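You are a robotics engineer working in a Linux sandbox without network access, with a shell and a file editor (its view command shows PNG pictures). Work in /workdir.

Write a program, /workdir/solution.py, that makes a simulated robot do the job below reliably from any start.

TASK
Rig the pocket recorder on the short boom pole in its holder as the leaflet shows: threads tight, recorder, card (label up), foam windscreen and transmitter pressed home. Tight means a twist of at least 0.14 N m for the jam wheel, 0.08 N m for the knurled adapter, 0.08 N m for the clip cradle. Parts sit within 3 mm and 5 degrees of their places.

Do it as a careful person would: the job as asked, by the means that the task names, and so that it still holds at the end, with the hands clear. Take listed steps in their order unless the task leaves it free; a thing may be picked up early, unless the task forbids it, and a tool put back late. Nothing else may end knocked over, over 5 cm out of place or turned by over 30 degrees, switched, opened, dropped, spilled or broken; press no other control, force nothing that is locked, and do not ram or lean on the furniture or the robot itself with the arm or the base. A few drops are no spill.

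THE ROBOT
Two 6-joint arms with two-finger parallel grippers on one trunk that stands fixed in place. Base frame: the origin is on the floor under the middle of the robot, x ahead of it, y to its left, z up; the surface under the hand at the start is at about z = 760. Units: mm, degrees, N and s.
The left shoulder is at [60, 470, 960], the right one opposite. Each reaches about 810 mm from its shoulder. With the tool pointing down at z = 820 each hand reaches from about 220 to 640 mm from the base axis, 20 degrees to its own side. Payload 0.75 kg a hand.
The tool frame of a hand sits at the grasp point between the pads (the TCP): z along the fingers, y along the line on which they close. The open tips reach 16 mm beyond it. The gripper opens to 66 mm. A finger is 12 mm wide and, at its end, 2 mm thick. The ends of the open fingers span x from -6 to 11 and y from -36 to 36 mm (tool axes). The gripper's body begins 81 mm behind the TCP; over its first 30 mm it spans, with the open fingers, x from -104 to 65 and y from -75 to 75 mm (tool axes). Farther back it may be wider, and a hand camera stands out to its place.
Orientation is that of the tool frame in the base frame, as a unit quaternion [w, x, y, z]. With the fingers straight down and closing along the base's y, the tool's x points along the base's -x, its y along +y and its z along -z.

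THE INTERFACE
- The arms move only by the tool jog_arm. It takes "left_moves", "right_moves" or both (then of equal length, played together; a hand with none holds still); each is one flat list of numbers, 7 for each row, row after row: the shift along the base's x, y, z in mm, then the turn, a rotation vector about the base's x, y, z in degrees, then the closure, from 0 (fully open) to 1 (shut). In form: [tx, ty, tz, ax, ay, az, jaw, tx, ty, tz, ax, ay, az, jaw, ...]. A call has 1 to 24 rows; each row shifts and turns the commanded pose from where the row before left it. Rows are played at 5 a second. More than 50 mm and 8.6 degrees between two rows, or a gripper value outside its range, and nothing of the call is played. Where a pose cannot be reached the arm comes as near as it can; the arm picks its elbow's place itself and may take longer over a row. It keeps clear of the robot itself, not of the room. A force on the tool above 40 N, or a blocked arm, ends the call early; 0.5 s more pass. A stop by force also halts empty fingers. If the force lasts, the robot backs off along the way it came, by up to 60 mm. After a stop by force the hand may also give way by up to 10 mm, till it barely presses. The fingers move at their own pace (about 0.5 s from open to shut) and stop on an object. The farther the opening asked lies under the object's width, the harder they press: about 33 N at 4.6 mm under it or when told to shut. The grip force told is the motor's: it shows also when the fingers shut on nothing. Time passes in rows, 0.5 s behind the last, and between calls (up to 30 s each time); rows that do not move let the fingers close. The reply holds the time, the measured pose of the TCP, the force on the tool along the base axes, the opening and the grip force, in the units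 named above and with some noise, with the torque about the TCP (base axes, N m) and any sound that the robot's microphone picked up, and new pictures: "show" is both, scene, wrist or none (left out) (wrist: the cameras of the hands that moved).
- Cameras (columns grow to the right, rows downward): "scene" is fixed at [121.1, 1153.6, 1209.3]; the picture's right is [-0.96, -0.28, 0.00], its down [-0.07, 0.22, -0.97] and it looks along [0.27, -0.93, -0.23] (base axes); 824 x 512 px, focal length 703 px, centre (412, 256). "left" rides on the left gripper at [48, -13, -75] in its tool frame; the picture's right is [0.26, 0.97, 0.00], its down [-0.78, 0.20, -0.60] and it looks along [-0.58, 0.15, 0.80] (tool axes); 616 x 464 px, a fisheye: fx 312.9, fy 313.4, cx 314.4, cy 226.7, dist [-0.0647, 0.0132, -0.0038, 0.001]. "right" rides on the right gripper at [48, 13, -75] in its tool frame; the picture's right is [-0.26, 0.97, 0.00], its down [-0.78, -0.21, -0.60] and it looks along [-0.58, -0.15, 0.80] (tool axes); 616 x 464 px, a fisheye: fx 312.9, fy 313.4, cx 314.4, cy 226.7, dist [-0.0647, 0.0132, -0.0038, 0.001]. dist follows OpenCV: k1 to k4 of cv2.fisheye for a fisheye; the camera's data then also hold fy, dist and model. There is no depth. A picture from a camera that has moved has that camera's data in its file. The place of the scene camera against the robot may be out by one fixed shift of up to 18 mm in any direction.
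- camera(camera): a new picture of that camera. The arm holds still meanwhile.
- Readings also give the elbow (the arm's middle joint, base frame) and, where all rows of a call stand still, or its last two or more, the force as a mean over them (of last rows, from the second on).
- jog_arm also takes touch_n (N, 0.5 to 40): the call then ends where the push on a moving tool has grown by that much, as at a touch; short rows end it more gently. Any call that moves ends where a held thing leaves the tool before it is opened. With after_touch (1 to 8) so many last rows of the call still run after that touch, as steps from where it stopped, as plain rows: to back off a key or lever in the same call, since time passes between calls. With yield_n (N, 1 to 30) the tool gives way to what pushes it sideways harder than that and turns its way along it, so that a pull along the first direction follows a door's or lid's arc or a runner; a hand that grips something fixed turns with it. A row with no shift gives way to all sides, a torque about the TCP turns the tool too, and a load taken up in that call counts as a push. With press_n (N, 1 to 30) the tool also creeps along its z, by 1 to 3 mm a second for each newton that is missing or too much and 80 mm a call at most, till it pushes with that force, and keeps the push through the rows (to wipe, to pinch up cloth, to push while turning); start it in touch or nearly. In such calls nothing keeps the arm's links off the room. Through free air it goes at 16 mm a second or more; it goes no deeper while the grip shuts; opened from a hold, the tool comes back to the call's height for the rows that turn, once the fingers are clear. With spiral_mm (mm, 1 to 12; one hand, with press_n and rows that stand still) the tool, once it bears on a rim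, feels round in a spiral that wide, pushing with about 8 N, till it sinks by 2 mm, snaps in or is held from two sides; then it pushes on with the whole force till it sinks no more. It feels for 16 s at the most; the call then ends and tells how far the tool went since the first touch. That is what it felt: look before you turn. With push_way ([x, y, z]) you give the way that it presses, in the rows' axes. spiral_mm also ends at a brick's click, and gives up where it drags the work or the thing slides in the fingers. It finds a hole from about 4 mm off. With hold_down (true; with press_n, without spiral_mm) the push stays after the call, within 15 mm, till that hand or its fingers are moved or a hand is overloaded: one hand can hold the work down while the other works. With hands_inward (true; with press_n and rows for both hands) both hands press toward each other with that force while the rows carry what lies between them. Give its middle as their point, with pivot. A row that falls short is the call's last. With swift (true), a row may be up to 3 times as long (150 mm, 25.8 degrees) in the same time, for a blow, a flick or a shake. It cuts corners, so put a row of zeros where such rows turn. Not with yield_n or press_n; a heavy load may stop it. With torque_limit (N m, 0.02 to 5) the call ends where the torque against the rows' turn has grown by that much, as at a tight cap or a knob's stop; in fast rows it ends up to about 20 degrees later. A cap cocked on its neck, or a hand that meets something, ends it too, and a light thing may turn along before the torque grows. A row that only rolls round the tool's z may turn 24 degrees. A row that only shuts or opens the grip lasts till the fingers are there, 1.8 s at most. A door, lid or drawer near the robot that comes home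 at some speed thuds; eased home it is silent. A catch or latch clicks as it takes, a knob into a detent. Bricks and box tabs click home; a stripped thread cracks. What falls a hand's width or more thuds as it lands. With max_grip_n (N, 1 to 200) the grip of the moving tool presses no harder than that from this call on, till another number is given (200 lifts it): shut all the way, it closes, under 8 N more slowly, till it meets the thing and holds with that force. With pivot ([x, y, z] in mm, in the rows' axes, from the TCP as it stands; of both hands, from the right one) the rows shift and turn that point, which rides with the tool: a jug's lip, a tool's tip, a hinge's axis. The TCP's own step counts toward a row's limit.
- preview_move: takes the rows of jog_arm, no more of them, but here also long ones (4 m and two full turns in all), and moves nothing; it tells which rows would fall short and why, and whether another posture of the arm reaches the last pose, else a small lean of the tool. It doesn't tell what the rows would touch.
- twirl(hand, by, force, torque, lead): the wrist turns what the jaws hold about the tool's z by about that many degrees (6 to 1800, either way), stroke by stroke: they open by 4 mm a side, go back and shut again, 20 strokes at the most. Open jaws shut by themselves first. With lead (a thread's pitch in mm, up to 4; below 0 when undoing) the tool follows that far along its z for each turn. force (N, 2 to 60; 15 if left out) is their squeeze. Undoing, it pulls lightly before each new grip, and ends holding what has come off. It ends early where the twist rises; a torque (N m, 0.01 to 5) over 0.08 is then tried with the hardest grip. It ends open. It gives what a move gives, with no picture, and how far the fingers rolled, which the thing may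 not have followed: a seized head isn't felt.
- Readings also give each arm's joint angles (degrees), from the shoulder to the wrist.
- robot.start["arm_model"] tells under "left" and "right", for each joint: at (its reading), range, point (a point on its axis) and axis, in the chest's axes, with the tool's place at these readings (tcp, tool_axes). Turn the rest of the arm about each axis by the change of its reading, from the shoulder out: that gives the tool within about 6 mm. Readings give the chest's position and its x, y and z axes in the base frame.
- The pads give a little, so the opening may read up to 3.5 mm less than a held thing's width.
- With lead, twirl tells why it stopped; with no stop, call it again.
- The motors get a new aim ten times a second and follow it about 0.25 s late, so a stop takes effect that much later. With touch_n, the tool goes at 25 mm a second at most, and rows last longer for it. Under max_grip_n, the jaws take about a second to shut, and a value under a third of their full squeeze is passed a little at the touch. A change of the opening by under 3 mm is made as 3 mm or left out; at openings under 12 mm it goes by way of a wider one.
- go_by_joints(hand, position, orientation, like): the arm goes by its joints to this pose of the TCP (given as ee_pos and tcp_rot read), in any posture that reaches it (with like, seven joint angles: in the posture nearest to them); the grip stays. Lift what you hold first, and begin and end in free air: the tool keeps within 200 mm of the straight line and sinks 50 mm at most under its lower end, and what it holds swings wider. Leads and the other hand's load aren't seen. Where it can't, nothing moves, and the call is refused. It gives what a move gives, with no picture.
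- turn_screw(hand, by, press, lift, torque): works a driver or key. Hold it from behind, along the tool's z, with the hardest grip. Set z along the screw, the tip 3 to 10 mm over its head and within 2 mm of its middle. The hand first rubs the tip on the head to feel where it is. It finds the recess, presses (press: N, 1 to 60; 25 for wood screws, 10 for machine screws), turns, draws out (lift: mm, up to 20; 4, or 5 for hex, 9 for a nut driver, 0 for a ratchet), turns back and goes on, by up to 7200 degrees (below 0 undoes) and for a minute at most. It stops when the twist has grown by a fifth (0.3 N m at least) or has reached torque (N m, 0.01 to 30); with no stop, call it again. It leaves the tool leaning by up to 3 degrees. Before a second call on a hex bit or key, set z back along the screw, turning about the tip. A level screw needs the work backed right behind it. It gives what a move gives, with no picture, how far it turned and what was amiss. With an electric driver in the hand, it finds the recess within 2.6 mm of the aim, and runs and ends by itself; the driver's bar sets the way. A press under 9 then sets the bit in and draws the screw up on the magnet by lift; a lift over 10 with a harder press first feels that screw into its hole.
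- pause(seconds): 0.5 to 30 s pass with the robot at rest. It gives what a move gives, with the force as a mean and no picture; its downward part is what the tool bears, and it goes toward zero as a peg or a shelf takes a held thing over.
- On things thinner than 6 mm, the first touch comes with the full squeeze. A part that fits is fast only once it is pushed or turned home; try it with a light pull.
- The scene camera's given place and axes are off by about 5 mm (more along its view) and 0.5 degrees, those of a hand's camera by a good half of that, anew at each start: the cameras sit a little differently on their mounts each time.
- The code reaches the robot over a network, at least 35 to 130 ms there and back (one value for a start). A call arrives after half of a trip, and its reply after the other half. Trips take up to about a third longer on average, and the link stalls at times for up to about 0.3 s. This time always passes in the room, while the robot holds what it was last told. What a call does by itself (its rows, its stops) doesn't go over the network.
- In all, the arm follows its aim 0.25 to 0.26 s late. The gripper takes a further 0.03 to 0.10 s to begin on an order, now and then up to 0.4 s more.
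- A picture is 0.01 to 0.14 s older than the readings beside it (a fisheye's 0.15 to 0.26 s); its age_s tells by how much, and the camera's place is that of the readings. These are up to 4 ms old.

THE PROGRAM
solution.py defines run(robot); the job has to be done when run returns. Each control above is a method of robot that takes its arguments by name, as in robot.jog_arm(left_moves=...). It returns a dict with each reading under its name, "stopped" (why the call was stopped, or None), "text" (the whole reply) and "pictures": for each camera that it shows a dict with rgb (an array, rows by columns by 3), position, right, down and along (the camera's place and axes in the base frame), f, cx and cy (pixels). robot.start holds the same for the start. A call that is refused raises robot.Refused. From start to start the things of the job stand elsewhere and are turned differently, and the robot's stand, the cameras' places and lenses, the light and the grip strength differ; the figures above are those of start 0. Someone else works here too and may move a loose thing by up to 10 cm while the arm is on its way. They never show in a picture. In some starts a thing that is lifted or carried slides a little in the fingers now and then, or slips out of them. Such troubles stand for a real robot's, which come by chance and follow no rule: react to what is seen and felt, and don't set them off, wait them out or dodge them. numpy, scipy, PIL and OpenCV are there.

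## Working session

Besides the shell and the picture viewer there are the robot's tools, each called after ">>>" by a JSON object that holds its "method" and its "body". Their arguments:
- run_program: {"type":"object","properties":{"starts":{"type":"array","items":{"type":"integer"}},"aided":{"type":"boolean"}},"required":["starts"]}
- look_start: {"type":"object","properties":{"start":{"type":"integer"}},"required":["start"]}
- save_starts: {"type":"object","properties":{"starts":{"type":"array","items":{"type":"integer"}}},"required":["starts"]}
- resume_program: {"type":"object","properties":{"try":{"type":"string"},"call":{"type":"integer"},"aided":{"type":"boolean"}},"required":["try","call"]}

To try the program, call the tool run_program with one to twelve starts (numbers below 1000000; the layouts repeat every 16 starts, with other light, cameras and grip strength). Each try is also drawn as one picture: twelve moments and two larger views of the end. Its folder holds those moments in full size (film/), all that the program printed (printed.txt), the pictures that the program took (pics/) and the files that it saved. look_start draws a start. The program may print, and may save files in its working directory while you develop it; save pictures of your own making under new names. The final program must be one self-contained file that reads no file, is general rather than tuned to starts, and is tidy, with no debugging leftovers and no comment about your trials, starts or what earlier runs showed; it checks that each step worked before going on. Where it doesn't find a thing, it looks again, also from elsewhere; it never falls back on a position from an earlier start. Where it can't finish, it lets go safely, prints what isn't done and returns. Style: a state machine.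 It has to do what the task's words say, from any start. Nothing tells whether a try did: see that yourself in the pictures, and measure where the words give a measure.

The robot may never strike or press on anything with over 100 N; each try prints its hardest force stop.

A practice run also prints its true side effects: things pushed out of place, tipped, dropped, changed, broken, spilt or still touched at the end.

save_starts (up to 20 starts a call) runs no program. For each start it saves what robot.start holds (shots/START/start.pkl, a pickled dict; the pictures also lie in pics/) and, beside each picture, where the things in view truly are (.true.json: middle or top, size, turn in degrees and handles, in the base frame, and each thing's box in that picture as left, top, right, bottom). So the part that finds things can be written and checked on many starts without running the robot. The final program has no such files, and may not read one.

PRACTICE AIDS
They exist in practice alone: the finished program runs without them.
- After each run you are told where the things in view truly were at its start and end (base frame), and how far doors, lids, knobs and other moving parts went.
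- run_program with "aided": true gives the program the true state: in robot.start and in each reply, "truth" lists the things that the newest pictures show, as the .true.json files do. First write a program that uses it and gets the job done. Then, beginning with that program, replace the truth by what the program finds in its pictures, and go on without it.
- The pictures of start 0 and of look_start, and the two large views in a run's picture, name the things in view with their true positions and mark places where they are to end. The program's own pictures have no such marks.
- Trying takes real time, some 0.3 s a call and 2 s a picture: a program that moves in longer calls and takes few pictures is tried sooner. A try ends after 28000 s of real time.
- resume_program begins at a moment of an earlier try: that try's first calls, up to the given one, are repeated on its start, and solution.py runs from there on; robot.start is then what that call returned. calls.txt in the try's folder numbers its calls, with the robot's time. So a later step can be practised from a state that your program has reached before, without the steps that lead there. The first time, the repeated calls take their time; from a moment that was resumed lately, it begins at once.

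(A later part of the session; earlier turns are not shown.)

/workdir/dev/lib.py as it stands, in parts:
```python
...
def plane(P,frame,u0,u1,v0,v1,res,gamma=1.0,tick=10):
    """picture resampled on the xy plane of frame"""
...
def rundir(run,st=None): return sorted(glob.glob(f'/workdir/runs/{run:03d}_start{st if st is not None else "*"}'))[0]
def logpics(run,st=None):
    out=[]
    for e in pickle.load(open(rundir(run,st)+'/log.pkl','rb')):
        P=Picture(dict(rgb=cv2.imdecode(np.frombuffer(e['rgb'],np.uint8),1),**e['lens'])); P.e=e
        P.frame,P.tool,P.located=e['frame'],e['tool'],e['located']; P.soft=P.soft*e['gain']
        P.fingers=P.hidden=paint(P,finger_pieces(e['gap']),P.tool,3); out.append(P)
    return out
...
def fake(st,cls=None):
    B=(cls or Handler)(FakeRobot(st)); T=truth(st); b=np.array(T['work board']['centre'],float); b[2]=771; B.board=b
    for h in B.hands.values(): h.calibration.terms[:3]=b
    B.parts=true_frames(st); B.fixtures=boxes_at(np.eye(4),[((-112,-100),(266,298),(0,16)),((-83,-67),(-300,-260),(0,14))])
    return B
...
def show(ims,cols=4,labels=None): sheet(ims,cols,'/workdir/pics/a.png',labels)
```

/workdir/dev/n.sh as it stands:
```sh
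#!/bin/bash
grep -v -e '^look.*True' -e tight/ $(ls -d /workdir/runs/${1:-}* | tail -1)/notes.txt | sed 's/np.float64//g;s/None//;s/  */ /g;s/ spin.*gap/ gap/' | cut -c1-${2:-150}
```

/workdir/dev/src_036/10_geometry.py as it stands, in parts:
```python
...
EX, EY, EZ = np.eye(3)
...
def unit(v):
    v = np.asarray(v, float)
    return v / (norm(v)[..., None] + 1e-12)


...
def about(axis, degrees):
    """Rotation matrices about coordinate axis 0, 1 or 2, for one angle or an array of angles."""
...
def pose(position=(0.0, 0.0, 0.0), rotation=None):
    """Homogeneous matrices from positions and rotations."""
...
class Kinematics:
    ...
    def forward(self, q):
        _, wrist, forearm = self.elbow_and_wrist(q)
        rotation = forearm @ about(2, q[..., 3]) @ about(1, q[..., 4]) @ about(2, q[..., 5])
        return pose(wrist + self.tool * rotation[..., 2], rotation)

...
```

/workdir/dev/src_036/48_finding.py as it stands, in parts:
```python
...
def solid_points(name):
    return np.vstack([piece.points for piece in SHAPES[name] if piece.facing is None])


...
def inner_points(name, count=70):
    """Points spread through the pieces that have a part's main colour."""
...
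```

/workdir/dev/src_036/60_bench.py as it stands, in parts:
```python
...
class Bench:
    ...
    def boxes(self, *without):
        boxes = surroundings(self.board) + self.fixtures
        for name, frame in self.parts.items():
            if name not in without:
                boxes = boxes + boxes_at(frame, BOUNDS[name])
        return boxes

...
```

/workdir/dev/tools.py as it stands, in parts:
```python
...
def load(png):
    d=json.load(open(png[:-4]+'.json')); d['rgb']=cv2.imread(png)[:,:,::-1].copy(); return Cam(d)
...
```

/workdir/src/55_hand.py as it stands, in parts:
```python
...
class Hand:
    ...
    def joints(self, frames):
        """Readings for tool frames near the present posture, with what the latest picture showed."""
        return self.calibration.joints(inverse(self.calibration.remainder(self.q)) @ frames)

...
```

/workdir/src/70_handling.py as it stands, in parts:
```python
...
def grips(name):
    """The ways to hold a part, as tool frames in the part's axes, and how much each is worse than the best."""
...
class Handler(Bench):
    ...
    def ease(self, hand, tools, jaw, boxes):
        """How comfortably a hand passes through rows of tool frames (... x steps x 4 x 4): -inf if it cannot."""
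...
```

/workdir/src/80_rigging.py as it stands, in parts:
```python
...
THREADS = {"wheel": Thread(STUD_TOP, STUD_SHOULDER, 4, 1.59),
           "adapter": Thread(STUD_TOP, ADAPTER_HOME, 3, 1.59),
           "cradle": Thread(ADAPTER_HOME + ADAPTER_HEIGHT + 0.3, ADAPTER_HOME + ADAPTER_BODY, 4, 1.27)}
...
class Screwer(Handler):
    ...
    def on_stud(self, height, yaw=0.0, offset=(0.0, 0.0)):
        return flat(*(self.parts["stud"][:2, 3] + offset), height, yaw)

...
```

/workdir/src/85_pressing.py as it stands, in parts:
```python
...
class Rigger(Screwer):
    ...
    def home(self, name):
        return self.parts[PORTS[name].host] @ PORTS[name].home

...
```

View /workdir/pics/a.png

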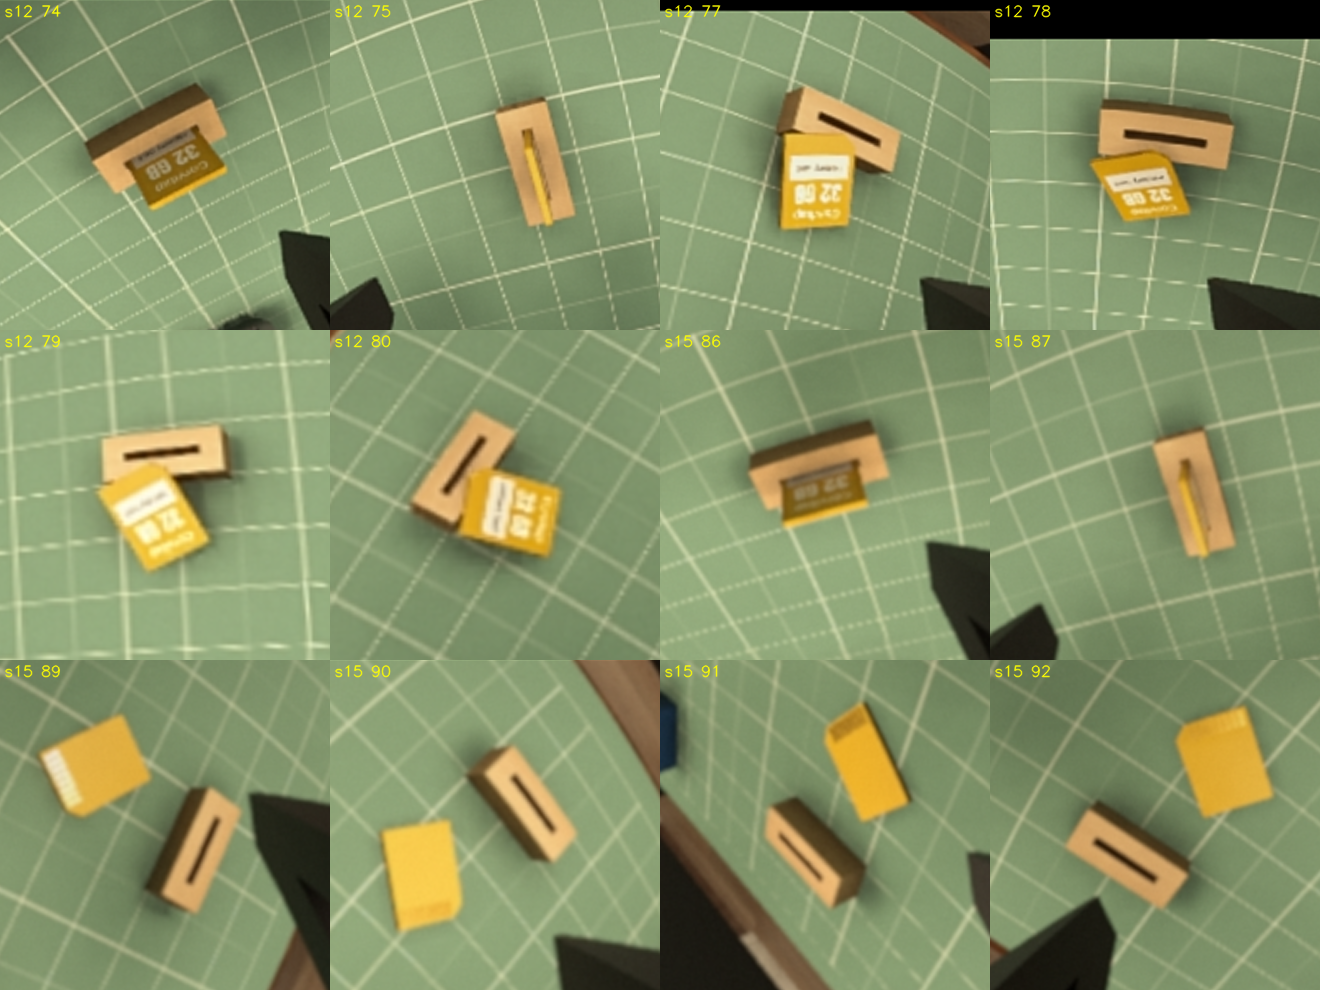

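```bash
cd /workdir/runs; for d in 03[3-9]*; do echo "$d $(grep -h '^inspect card' $d/notes.txt | head -2 | sed 's/.*\] \(0\.[0-9]*\) \(0\.[0-9]*\) \([0-9.]*\) T.*/\3/' | cut -c1-60| tr '\n' ' ') | $(grep -c 'left the tool' $d/notes.txt) drops, $(grep -c 'has slid' $d/notes.txt) slid: $(grep -h 'TROUBLE.*\(slipped\|slid\)' $d/notes.txt | awk '{print $(NF-5), $(NF-4)}' | tr '\n' ',')"; done; cd ../dev; cat > t2.py <<'EOF'
from lib import *
for st,call in ((12,652),(15,732),(15,235),(9,239)):
    R=pickle.load(open(rundir(39,st)+'/reads.pkl','rb'))
    B=fake(st); h=B.hands['right']
    for r in R:
        if call-4<=r['call']<=call+2: print(st,r['call'],r['side'],B.hands[r['side']].kinematics.forward(r['q'])[:3,3]-B.board,r['q'],r['gap'])
EOF
python t2.py; grep -n "^65[0-3]\b" ../runs/039_start12/calls.txt | cut -c1-200
```

```text
033_start10 inspect card [ 0.1  0.1 -0.  -0.3  0.5 -0.1] 0.61 0.42 [0.6  inspect card [-0.4  0.1 -0.2 -0.  -1.  -0.3] 0.96 0.43 [0.4   | 0 drops, 0 slid: 
033_start13 inspect card [ 0.1  0.1 -0.1 -0.2  0.5 -0.1] 0.61 0.45 [0.5  inspect card [-0.2  0.1 -0.1  0.2 -0.5 -0.1] 0.9 0.45 [0.4 0  | 0 drops, 0 slid: 
034_start10  | 0 drops, 0 slid: 
035_start0  | 0 drops, 0 slid: 
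035_start10  | 0 drops, 0 slid: 
035_start3  | 0 drops, 0 slid: 
035_start8 inspect card [-0.   0.1 -0.   0.1  0.7 -0.1] 0.71 0.27 [0.3  inspect card [-0.2  0.2 -1.8 -0.6  0.6 -0.1] 0.81 0.29 [0.4   | 0 drops, 0 slid: 
036_start0 0.9 0.9  | 0 drops, 1 slid: transmitter has,
036_start10 1.0 1.0  | 0 drops, 1 slid: foam has,
036_start13 0.9 0.9  | 0 drops, 1 slid: foam has,
036_start3 0.9 0.9  | 1 drops, 0 slid: adapter slipped,
036_start8 0.9 0.9  | 0 drops, 0 slid: 
037_start1 0.8 0.8  | 0 drops, 0 slid: 
037_start2 0.7 0.7  | 0 drops, 0 slid: 
037_start4 0.9 0.9  | 0 drops, 0 slid: 
037_start5 0.8 0.8  | 0 drops, 0 slid: 
038_start4 0.9 0.9  | 0 drops, 0 slid: 
038_start6 0.9 0.9  | 0 drops, 0 slid: 
038_start7 1.1 1.1  | 0 drops, 0 slid: 
039_start0 0.9 0.9  | 0 drops, 0 slid: 
039_start10 1.0 1.0  | 0 drops, 0 slid: 
039_start11  | 0 drops, 0 slid: 
039_start12 1.0  | 1 drops, 0 slid: card slipped,
039_start14 1.0 1.0  | 0 drops, 0 slid: 
039_start15 0.9  | 2 drops, 0 slid: adapter slipped,card slipped,
039_start9 1.0 1.0  | 1 drops, 0 slid: adapter slipped,
12 648 right [ -74.52 -277.21   42.83] [ -4.19   7.42 134.68   5.94  39.18 -94.8 ] 1.0
12 649 right [ -72.87 -276.47   80.31] [ -4.25   1.21 132.74   5.61  46.8  -94.18] 1.0
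12 650 right [ -72.69 -276.51   80.49] [ -4.23   1.19 132.71   5.56  46.81 -94.16] 1.0
12 654 right [ -69.36 -276.3   127.08] [  29.7     4.79  133.94  -51.66   68.81 -104.01] 0.0
15 728 right [ -74.63 -274.67   40.84] [ -1.52   0.33 145.49   0.59  34.58 -93.61] 0.9
15 729 right [ -70.8  -274.07   78.7 ] [ -1.53  -7.11 143.09   0.8   43.49 -93.8 ] 0.9
15 730 right [ -70.62 -274.94   79.27] [ -1.56  -7.17 143.     0.5   43.66 -93.3 ] 0.9
15 734 right [ -40.22 -273.5   166.8 ] [  36.78   -3.68  139.19  -55.99   75.5  -115.51] 0.0
15 231 right [-107.5    93.72   20.65] [ 64.87  39.25  86.71  -6.78  73.75 -18.9 ] 16.9
15 232 right [-107.     93.9    55.94] [ 64.78  35.35  86.01  -6.57  78.06 -19.08] 16.9
15 233 right [-106.91   94.08   56.23] [ 64.78  35.32  85.98  -6.57  78.07 -19.08] 16.9
15 237 right [-76.56  45.16 106.83] [ 64.39  24.72  95.48 -20.37  78.21   4.33] 0.0
9 235 right [-64.69 -14.47 106.4 ] [ 44.79   0.57 128.81   6.72  34.89  -8.6 ] 59.8
9 236 right [-64.8  -14.87 106.14] [ 44.74   0.55 128.9    6.8   34.83  -8.67] 59.8
9 238 right [-44.61  13.01  69.63] [  39.36   25.45  100.93   17.23   68.1  -147.89] 65.8
9 239 right [-44.43  13.    69.57] [  39.35   25.49  100.88   17.2    68.13 -147.99] 65.8
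9 241 right [-55.1   9.8  42.4] [  40.01   27.42  104.12   17.89   63.42 -148.4 ] 33.8
650:650 1034.8 s jog_arm
651:651 1035.0 s camera
652:652 1039.6 s jog_arm
653:653 1040.4 s go_by_joints
```

```bash
cd /workdir/dev; cat > t2.py <<'EOF'
from lib import *
import glob
for d in sorted(glob.glob('/workdir/runs/03[6-9]*')):
    f=sorted(glob.glob(d+'/state_*.pkl'),key=lambda f:int(f.split('_')[-1][:-4]))[1]
    s=pickle.load(open(f,'rb'))
    print(d[-11:],[(tuple(F[:2,3].round().astype(int).tolist()),tuple((2*h[:2]).round().astype(int).tolist())) for F,h in s['fixtures']])
EOF
python t2.py | cut -c1-330; ./n.sh 039_start11 | tail -32 | head -12
```

```text
/036_start0 [((-108, 276), (4, 28)), ((-74, -280), (16, 44))]
036_start10 [((-104, 282), (12, 32)), ((-76, -280), (20, 44))]
036_start13 [((-104, 282), (12, 32)), ((-74, -276), (16, 28))]
/036_start3 [((-104, 282), (12, 32)), ((-74, -280), (16, 44))]
/036_start8 [((-104, 282), (12, 32)), ((-76, -282), (20, 40))]
/037_start1 [((-106, 282), (16, 32)), ((-76, -282), (20, 40))]
/037_start2 [((-74, -280), (16, 44))]
/037_start4 [((-106, 282), (16, 32)), ((-76, -280), (20, 44))]
/037_start5 [((-76, -280), (20, 44))]
/038_start4 [((-106, 282), (16, 32)), ((-76, -280), (20, 44))]
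/038_start6 [((-108, 280), (12, 36)), ((-74, -280), (16, 44))]
/038_start7 [((-104, 282), (12, 32)), ((-72, -276), (12, 36))]
/039_start0 [((-108, 276), (4, 28)), ((-74, -280), (16, 44))]
039_start10 [((-104, 282), (12, 32)), ((-74, -280), (16, 44))]
039_start11 [((-106, 290), (16, 16)), ((-76, -280), (20, 44))]
039_start12 [((-104, 282), (12, 32)), ((-74, -280), (16, 44))]
039_start14 [((-104, 280), (12, 36)), ((-76, -280), (20, 44))]
039_start15 [((-76, -280), (20, 44))]
/039_start9 [((-104, 282), (12, 32)), ((-76, -280), (20, 44))]
stroke 359 -23 [ 2 1 2 0 3 3 -4 0 1 1 -2 4 3 1 -3 8 15 20 22] 16.6 
height adapter [75.3 -0.1 95.6] 0.2 0.46
 TRUE knurled adapter [438.0, -200.0, 878.0] -180.0 0
CHECKPOINT 369 start the cradle t=603
stud [75.4 0.2 -0. ] 0.55
find cradle 35.0 (array([-76.3, 264.9, 0.4]), -55, 18, 0.52)
Traceback (most recent call last):
 File "solution.py", line 2524, in run
 experiment(Counted(robot))
 ~~~~~~~~~~^^^^^^^^^^^^^^^^
 File "solution.py", line 2503, in experiment
 _run(robot)
```

```bash
cd /workdir/dev; cat > t1.py <<'EOF'
from lib import *
L=logpics(39,15); M=logpics(39,12)
ims=[]
for P in (L[89],L[90],L[92],M[78]):
    ims.append(plane(P,pose((-75,-280,16.)),-25,25,-30,30,0.15,tick=5))
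c=np.array([331-363,-487+200,2.0])
for P in (L[89],L[90],L[91],L[92]):
    ims.append(plane(P,pose(c,about(2,-35)),-25,25,-30,30,0.15,tick=5))
show(ims,4)
B=fake(0,Rigger); B.parts['cradle']=B.on_stud(THREADS['cradle'].home,180); B.parts['recorder']=B.home('recorder'); B.parts['foam']=B.home('foam')
B.parts['wheel']=B.on_stud(85.7); B.parts['adapter']=B.on_stud(95)
name='transmitter'; way=np.array([[B.home(name)@pose(o*EZ) for o in (35.8,13.8,0)]])
tools,cost=grips(name)
for side,h in B.hands.items():
    e=B.ease(h,way[None]@tools[:,None,None],28.,B.boxes(name,'recorder','cradle'))[:,0]
    for t,c,x in zip(tools,cost,e):
        if np.isfinite(x): print(side,round(math.degrees(math.acos(-t[2,2]))),t[:3,2],t[:3,0],round(c,2),round(x,2),h.calibration.joints(way[0,2]@t).round())
EOF
python t1.py
```

```text
right 132 [ 0.   -0.74  0.67] [ 0.   -0.67 -0.74] 3.64 0.39 [ 32.  49.  47.  39.  65. -69.]
right 136 [ 0.   -0.69  0.72] [ 0.   -0.72 -0.69] 3.8 1.5 [ 31.  48.  51.  44.  62. -74.]
left 36 [ 0.   -0.59 -0.81] [-0.    0.81 -0.59] 0.57 1.73 [ -34.   56.   40.  -51.   59. -106.]
left 36 [ 0.   -0.59 -0.81] [ 0.   -0.81  0.59] 0.57 1.3 [-35.  57.  37. -50.  60.  72.]
left 40 [ 0.   -0.64 -0.77] [-0.    0.77 -0.64] 0.5 0.87 [ -35.   58.   35.  -45.   62. -112.]
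left 40 [ 0.   -0.64 -0.77] [ 0.   -0.77  0.64] 0.5 0.27 [-36.  59.  31. -44.  64.  65.]
```

View /workdir/pics/a.png

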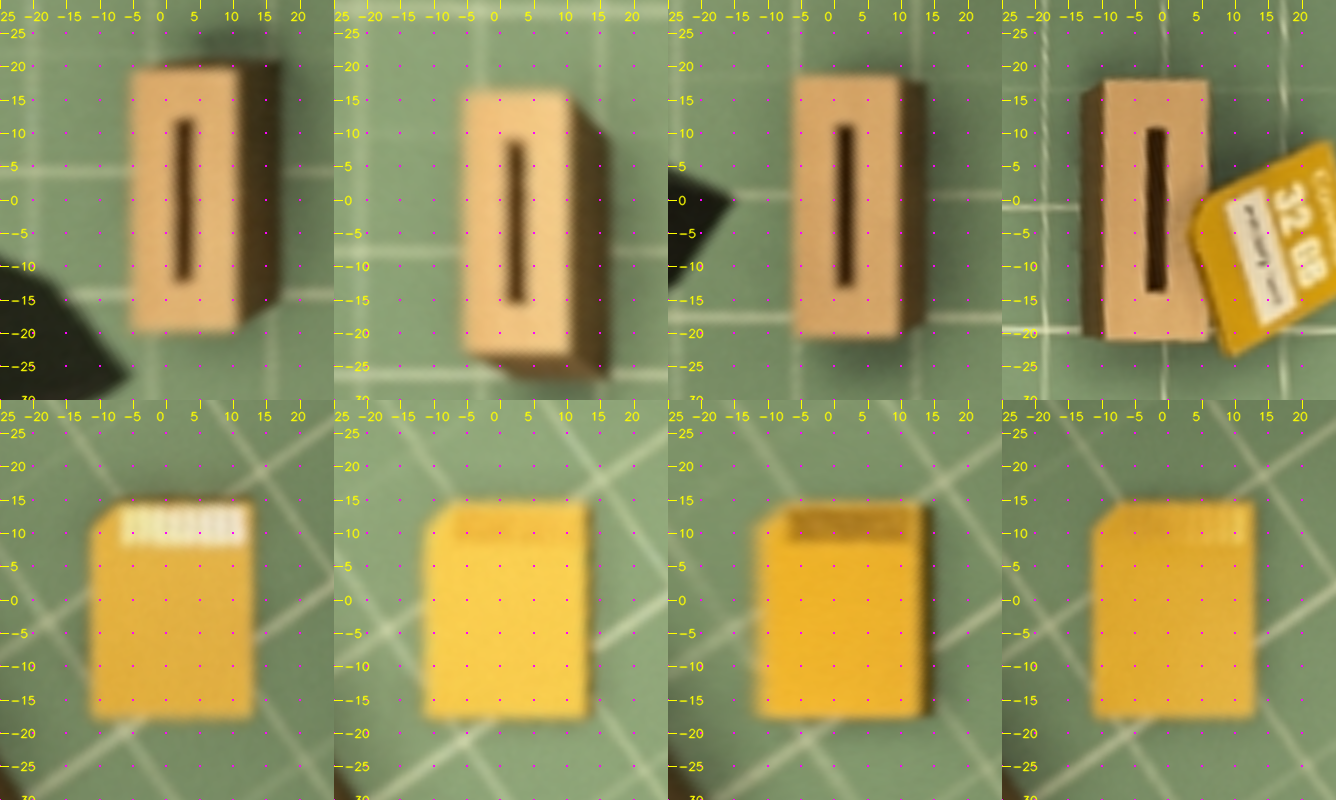

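```bash
cd /workdir/dev; cp -r ../src src_039; cat > t2.py <<'EOF'
from lib import *
for name in ('cradle','recorder','transmitter'):
    pts=solid_points(name); com=inner_points(name,3000).mean(0) if name!='transmitter' else np.array([0,0,33.])
    H=ConvexHull(pts); print(name,com)
    rng=np.random.default_rng(0); ends=[]
    for u in unit(rng.normal(size=(300,3))):
        h=lambda u:(com-pts).dot(u).max()
        s=0.05
        for i in range(400):
            c=unit(u+s*rng.normal(size=(12,3))); v=((com-pts)@c.T).max(0)
            if v.min()<h(u): u=c[v.argmin()]
            else: s=max(s*0.8,0.003)
        ends.append(np.r_[u,h(u)])
    ends=np.array(ends); used=np.zeros(len(ends),bool)
    for i,e in enumerate(ends):
        if not used[i]:
            m=(ends[:,:3]@e[:3]>0.995)&~used; used|=m; print('  ',e,m.sum())
EOF
python t2.py; grep -n "BOARD_HALF\|def is_green\|def is_wood" -A1 ../src/20_board.py | head -30; grep -n "WIDTHS\|UPS\b" ../src/*.py | cut -c1-170
```

```text
cradle [ 0.67 -9.04 17.07]
   [ 0.    0.37  0.93 16.19] 184
   [-0.   -0.3  -0.96 18.42] 83
   [-0.98 -0.21  0.   26.38] 11
   [ 0.38  0.15  0.91 18.59] 2
   [ 0.98 -0.21  0.   27.69] 9
   [ 0.    1.    0.   40.57] 6
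   [-0.66 -0.05  0.75 19.41] 1
   [-0.32  0.18  0.93 17.71] 1
   [-0.71 -0.15  0.69 19.91] 1
   [-0.57  0.04  0.82 18.94] 1
   [-0.    0.    1.   17.07] 1
recorder [ 0.11  5.2  15.12]
   [ 0.    0.    1.   15.12] 103
   [ 0.    0.   -1.   15.09] 101
   [-1.   0.   0.  25.9] 44
   [-0.23 -0.   -0.97 19.84] 1
   [-0.   1.   0.  60.3] 11
   [ 1.   -0.   -0.   26.11] 35
   [-0.19  0.    0.98 18.99] 1
   [-0.12 -0.   -0.99 17.63] 1
   [ 0.  -1.   0.  74.8] 2
   [-0.57 -0.    0.82 25.65] 1
transmitter [ 0.  0. 33.]
   [ 1. -0.  0. 10.] 54
   [-0.  -1.   0.   8.1] 83
   [-0.   1.   0.   8.1] 87
   [-1.    0.   -0.   10.01] 59
   [-0.88  0.48  0.   11.83] 1
   [ 0.   0.  -1.  20.9] 12
   [ 0.49 -0.87  0.   11.13] 1
   [-0.97  0.24  0.   11.12] 1
   [-0.35  0.94  0.   10.41] 1
   [ 0.94 -0.35  0.   11.55] 1
6:BOARD_HALF = np.array([145.0, 400.0])
7-GRID_PITCH = np.array([19.814, 20.0])
--
70:def is_green(colour):
71-    red, green, blue = np.moveaxis(colour, -1, 0)
--
75:def is_wood(colour):
76-    red, green, blue = np.moveaxis(colour, -1, 0)
--
94:    size = (2 * BOARD_HALF / cell).astype(int) | 1
95-    score = cv2.boxFilter(votes, -1, (int(size[1]), int(size[0])), normalize=False, borderType=cv2.BORDER_CONSTANT)
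--
182:            beyond = (np.abs(green + shift) > BOARD_HALF + 3).any(axis=1).sum()
183:            within = (np.abs(wood + shift) < BOARD_HALF - 3).all(axis=1).sum()
184-            scores.append(beyond + within)
--
197:            good = self.usable & (rays[:, 2] < -0.2) & (np.abs(spots[:, :2]) < BOARD_HALF - 11).all(axis=1)
198-            line = np.zeros(len(rays))
../src/40_shapes.py:123:WIDTHS = {"wheel": 47.0, "adapter": 18.0, "cradle": 58.4, "recorder": 52.0, "card": 2.1, "foam": 58.0,
../src/40_shapes.py:136:        return moved(SHAPES[name], np.diag([min(1.0, (gap + 1.4) / WIDTHS[name]), 1.0, 1.0, 1.0]))
../src/48_finding.py:6:UPS = {"holder": [EZ], "wheel": [EZ], "adapter": [EY, EZ], "cradle": [TAIL_DOWN, EZ], "recorder": [EZ],
../src/48_finding.py:119:    lying = apply(resting(name, UPS[name][0], (0.0, 0.0), 0.0), inner)
../src/48_finding.py:134:        for up in UPS[name]:
../src/55_hand.py:111:        least = {"card": 0.4, "foam": 22.0}.get(name, WIDTHS[name] - 6.0)
../src/55_hand.py:112:        return least < self.gap < WIDTHS[name] + 3.5
../src/70_handling.py:56:    return min(OPEN, WIDTHS[name] + 16.0)
../src/70_handling.py:62:        self.holds, self.slides = {}, dict.fromkeys(WIDTHS, 0)
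../src/70_handling.py:93:        ups = [up for up in UPS[name][:1 + (name == "adapter")]]
../src/70_handling.py:104:            at_goal[side] = self.ease(hand, ways[None] @ tools[:, None, None], WIDTHS[name] + 8.0, boxes) - cost[:, None]
../src/70_handling.py:209:        hand.grip(min(OPEN, WIDTHS[name] + 12.0))
../src/70_handling.py:230:            ease = self.ease(hand, ways @ inverse(hand.seat), WIDTHS[name] + 8.0, self.boxes(name, *without))
../src/70_handling.py:255:            width = max(hand.gap, WIDTHS.get(hand.load, 0.0))
../src/70_handling.py:257:                self.parts[hand.load], hand.load = resting(hand.load, UPS[hand.load][0], hand.part[:2, 3], 0.0), None
../src/80_rigging.py:139:                ease = self.ease(hand, np.stack([tools[:-1], tools[1:]], axis=1), WIDTHS[name] + 13.0, boxes)
../src/80_rigging.py:171:        thread, pad, wide = THREADS[name], np.array([PAD, 0.0, 10.0]), WIDTHS[name] + 13.0
```

```bash
cd /workdir/dev; ./n.sh 039_start9 150 | sed -n '/start the cradle/,/tighten the cradle/p' | grep -v -e '^find' -e inspect -e refit| tail -9;  for s in 12 14 15 0 10; do ./n.sh 039_start$s 150 | sed -n '/start the cradle/,/tighten the cradle/p' | grep -e plunged -e turned| tail -3; echo; done; ./n.sh 039_start9 150 | sed -n '/press the transmitter home/,$p' | grep -v -e '^crank' -e '^look' | head -50;  ./n.sh 039_start14 150 | sed -n '/press the card home/,/keep the/p' | grep -v -e '^look' | tail -22
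```

```text
plan cradle right grip [ 0. 0. -1.] [-0. 1. 0.] direct 
take cradle [ 0.4 -1.3 -0.5 -0.5 0. 0.3] [-0.6 0.7 -0.1]
over c 445 part [ 74.3 -0.3 122.9] tilt 0.7 yaw 180.0 F [-0.1 -0.6 -1.4] gap 57.8
plunged c 448 part [ 74.9 -0.9 116.7] tilt 1.2 yaw 179.9 F [-8.1 -6.1 0.5] gap 57.8
plunged c 451 part [ 74.6 -0.6 117.2] tilt 1.5 yaw 179.4 F [-0.8 -0.7 -0.7] gap 57.8
turned c 452 part [ 74. -0.9 116. ] tilt 0.3 yaw 119.8 F [-6. -4.1 3.1] gap 57.8
pulled c 455 part [ 75.3 0.5 118.6] tilt 0.7 yaw 119.6 F [ 6. 3.2 -9.9] gap 57.8
 TRUE clip cradle [440.0, -199.0, 907.0] 120.0 0
CHECKPOINT 459 tighten the cradle t=730
plunged c 441 part [ 77. 0.3 119.4] tilt 0.2 yaw -180.0 F [-5.5 -3.2 3.1] gap 57.7
plunged c 444 part [ 74.9 0.5 117.3] tilt 0.5 yaw 179.0 F [1.4 1.4 7.1] gap 57.7
turned c 445 part [ 75.6 -0.2 116.2] tilt 0.3 yaw 120.1 F [-9.9 -5.9 3. ] gap 57.7

plunged c 500 part [ 74.9 0.3 118.4] tilt 0.7 yaw -179.9 F [ 2.7 1.2 -1.2] gap 57.8
plunged c 503 part [ 75. 0.4 118.3] tilt 0.6 yaw 179.9 F [-2.7 -2.2 5.6] gap 57.8
turned c 504 part [ 76.1 1.1 117.6] tilt 0.5 yaw 120.0 F [ -9.6 -11.2 4.2] gap 57.8

plunged c 498 part [ 75.7 -1.3 117.3] tilt 1.9 yaw 179.5 F [-2.1 -0.3 2.6] gap 57.8
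plunged c 501 part [ 75.8 -1.1 117.2] tilt 1.9 yaw 179.6 F [-1.1 -0.1 6.2] gap 57.8
turned c 502 part [ 74.4 -1. 116.1] tilt 0.5 yaw 120.5 F [-9.6 -6.6 3.1] gap 57.8

plunged c 617 part [ 76.5 1.1 119.7] tilt 1.0 yaw 179.9 F [-8.3 -5.2 4.6] gap 57.7
plunged c 620 part [ 74.5 0.4 117.8] tilt 0.9 yaw 179.8 F [7.9 4.3 1.1] gap 57.7
turned c 621 part [ 75.6 0.8 117.2] tilt 0.5 yaw 120.1 F [-6.4 -5.4 5.9] gap 57.7

plunged c 471 part [ 76.7 1.3 118.8] tilt 0.2 yaw 180.0 F [-6.2 -4.9 2.1] gap 57.7
plunged c 474 part [ 75.3 -0.9 116.9] tilt 0.6 yaw 179.4 F [-3.6 -3.1 4. ] gap 57.7
turned c 475 part [ 74.7 -0.5 116.5] tilt 0.3 yaw 120.5 F [7.1 6. 4.1] gap 57.7

CHECKPOINT 844 press the transmitter home t=1270
press 1.5 845 [-0. 0.4 6.5 -0.6 0.1 -0. ] F [8.6 9.6 0.9] 18.9
press 2.5 846 [-0.1 0.1 6.4 -0.7 0.3 -0.2] F [ 8. 11. 3.4] 18.9
press 3.5 847 [-0.1 0.3 6.2 -0.7 0.3 -0.2] F [ 4.9 7.7 -1.3] 18.9
press 4.5 848 [-0.1 0.5 5.4 -0.5 0. -0.2] F [-1.4 2.7 -5.1] 18.9
press 4.5 849 [-0.1 0.4 4.9 -0.6 0.1 -0.3] F [-0.2 6.3 -1.4] 18.9
touch right [0.3 1. 0. ] [-0.7 0.2 -0.7] 4.699999367252386
refit foam [-0.1 0.4 0. 0.6 0.1 0.2] 0.43 0.81
touched [-0.3 2.5 -1.3 0.1 0.1 0.7] [-3.8 -4. 2.5]
touched [-0. 2.6 -0.9 0.3 0.1 0.5] [-1.9 -1.3 1.8]
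touch left [ 0.3 -1. -0.2] [-0. 0.2 -1. ] 4.4788129391502
refit transmitter [ 1. -0.9 -0. 1.3 -0.7 -0.6] 0.71 0.88
touched [-0.4 -4.1 -0.2 -0.3 -0.2 -0.8] [-2.6 3.2 0.9]
touched [-0.5 -4. -0.7 -0.2 -0.1 -0.8] [-2.9 3.4 0.4]
between 870 4.5 [-1.4 2.9 0.5] [-5.7 -3.2 5.3] [-1.5 -3.5 -0.3] [-5.1 12.1 3.4]
between 872 7.0 [-1.3 3. 0.5] [ 3.3 -5.2 -3.7] [-2.1 -3. -1.2] [-2. 13.5 0.1]
between 874 9.5 [-0.8 2.7 0.6] [ 0. -7.8 -0.9] [-1.6 -2.8 -1. ] [ 0.9 12.4 0.5]
between 876 12.0 [-0.6 2.6 0.4] [ 0.3 -10.9 -2.7] [-2.4 -2.5 -2.5] [ 3.6 14.4 1.1]
between 878 14.5 [-0.6 2.5 0.4] [ -3.1 -14.1 -3.6] [-2.2 -2.6 -2.2] [ 7.3 13.7 -0.1]
recorder [-0.3 -1. 0.6 0. -0.1 0. ] 165.4 0.68 stack [75.2 0.3] 0.47
fit transmitter [-0.4 -0.2 4.8 0.7 0.1 0.8] 0.71
TROUBLE 900 press the transmitter home the transmitter is not home
 TRUE clip cradle [439.0, -198.0, 902.0] 166.0 0
 TRUE plug-in transmitter [454.0, -138.0, 922.0] 165.0 91
CHECKPOINT 905 press the transmitter home t=1367
recorder [-0.3 -1.6 0.3 -0. 0.2 0. ] 165.4 0.69 stack [75.1 -0.2] 0.56
fit transmitter [-0.6 -0.3 5.3 0.8 -0. 0.6] 0.73
touch right [0.3 1. 0. ] [-0.7 0.2 -0.7] 4.6999704493468535
refit foam [ 0.9 -0.1 0.5 0.2 0.7 0.1] 0.42 0.81
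touched [-0.4 2.4 -0.6 -0.1 0.2 0.5] [-0.2 -5.1 -0.7]
touched [ 0.1 2.6 -0.3 -0.1 0.1 0.3] [ 2.9 -1.2 -1.2]
touch left [ 0.3 -1. -0.2] [-0. 0.2 -1. ] 4.484032614451219
refit transmitter [ 1.3 -0.4 -0.1 0.1 0.3 -0.2] 0.71 0.94
touched [ 0.4 -3.9 0.3 -0.2 0. -0.6] [-0.7 1.5 -0.7]
touched [-0.9 -3.6 -1. 0.1 -0. -1.2] [ 3.2 -2.6 -0.4]
between 938 4.5 [ 1.4 1.9 -0.5] [-4.1 -1.5 -0.5] [-0.9 -3.2 -0.7] [-5. 11.7 2.1]
between 940 7.0 [0.7 2.3 0.2] [-3.3 -5.9 3.5] [-1.4 -2.6 -2.5] [-3.9 15.2 2.3]
between 942 9.5 [ 0.7 2.3 -0.1] [-0.9 -7.7 -4.7] [-2. -2.5 -3. ] [ 0.4 13.5 2. ]
between 944 12.0 [0.7 2.2 0.2] [ -3.4 -11.2 2.1] [-1.9 -2.6 -2.6] [ 3.2 15.5 3.7]
 call 946 jog_arm ['heard: snap']
between 946 14.5 [ 1. 2.1 -0.1] [ -3. -13.4 -3.9] [ 3.7 0.9 -1.5] [ 5.8 13.1 1.6]
recorder [-0.8 -2.1 0.5 -0.1 0.3 0. ] 166.1 0.52 stack [75.5 -0.5] 0.5
fit transmitter [ 0.2 -0.4 0.2 0.2 -0.8 0.4] 0.79
 TRUE clip cradle [439.0, -198.0, 902.0] 166.0 0
 TRUE plug-in transmitter [453.0, -142.0, 922.0] 165.0 90
CHECKPOINT 969 leave the rig tight t=1468
recorder [-0.5 -0.8 0.4 -0.2 0.2 0. ] 164.9 0.66 stack [75.8 0.9] 0.48
press 0.75 739 [-1.6 0.6 19.9 0.2 0.2 -0.5] F [-3.6 -5. 1.8] 1.0
press 0.75 740 [-1.7 0.5 18.2 -0. 0.1 -0.5] F [-3.6 -3.6 -1.9] 1.0
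press 0.75 741 [-1.8 0.6 16. -0.1 -0. -0.5] F [-4.8 -4.3 1.6] 1.0
press 0.75 742 [-1.9 0.5 14.1 0. 0.1 -0.3] F [-4.1 -3.9 0.5] 1.0
press 0.75 743 [-1.9 0.4 12.6 -0. 0.2 -0.3] F [-4.1 -2.3 -1.3] 1.0
press 0.75 744 [-1.9 0.6 10.6 -0.2 -0.1 -0.3] F [-6.1 -6.8 1.9] 1.0
press 0.75 745 [-1.8 0.5 9.1 0.1 0. -0.1] F [-3.7 -2.3 1.2] 1.0
press 0.75 746 [-1.9 0.6 8.5 -0. -0. -0.2] F [-5.7 -5.7 -2.3] 1.0
press 1.75 747 [-2. 0.8 7.2 -0.1 0.1 -0.3] F [-4.5 -1.4 -2.2] 1.0
 call 748 jog_arm ['heard: snap']
press 1.75 748 [-2.1 0.4 5.8 -0.1 0.3 -0.2] F [-6. -5.1 0.3] 1.0
recorder [-0.4 -1.8 0.2 -0.1 0.2 0. ] -179.9 0.6 stack [74.9 -0. ] 0.53
fit card [ 0.4 0.3 3.2 -0.2 0.1 -0. ] 0.54
TROUBLE 763 press the card home the card is not home
 TRUE clip cradle [488.0, -48.0, 902.0] -180.0 0
 TRUE recorder card [469.0, -82.0, 919.0] 90.0 90
CHECKPOINT 768 press the card home t=1197
recorder [ 0.3 -0.9 0.6 -0.4 -0.2 -0. ] -179.9 0.67 stack [75.7 1.1] 0.56
fit card [-0.1 0.3 1.7 -0.2 0.5 1.1] 0.55
 TRUE clip cradle [488.0, -48.0, 902.0] -180.0 0
 TRUE recorder card [469.0, -82.0, 919.0] 90.0 90
CHECKPOINT 781 keep the rig tight t=1212
```

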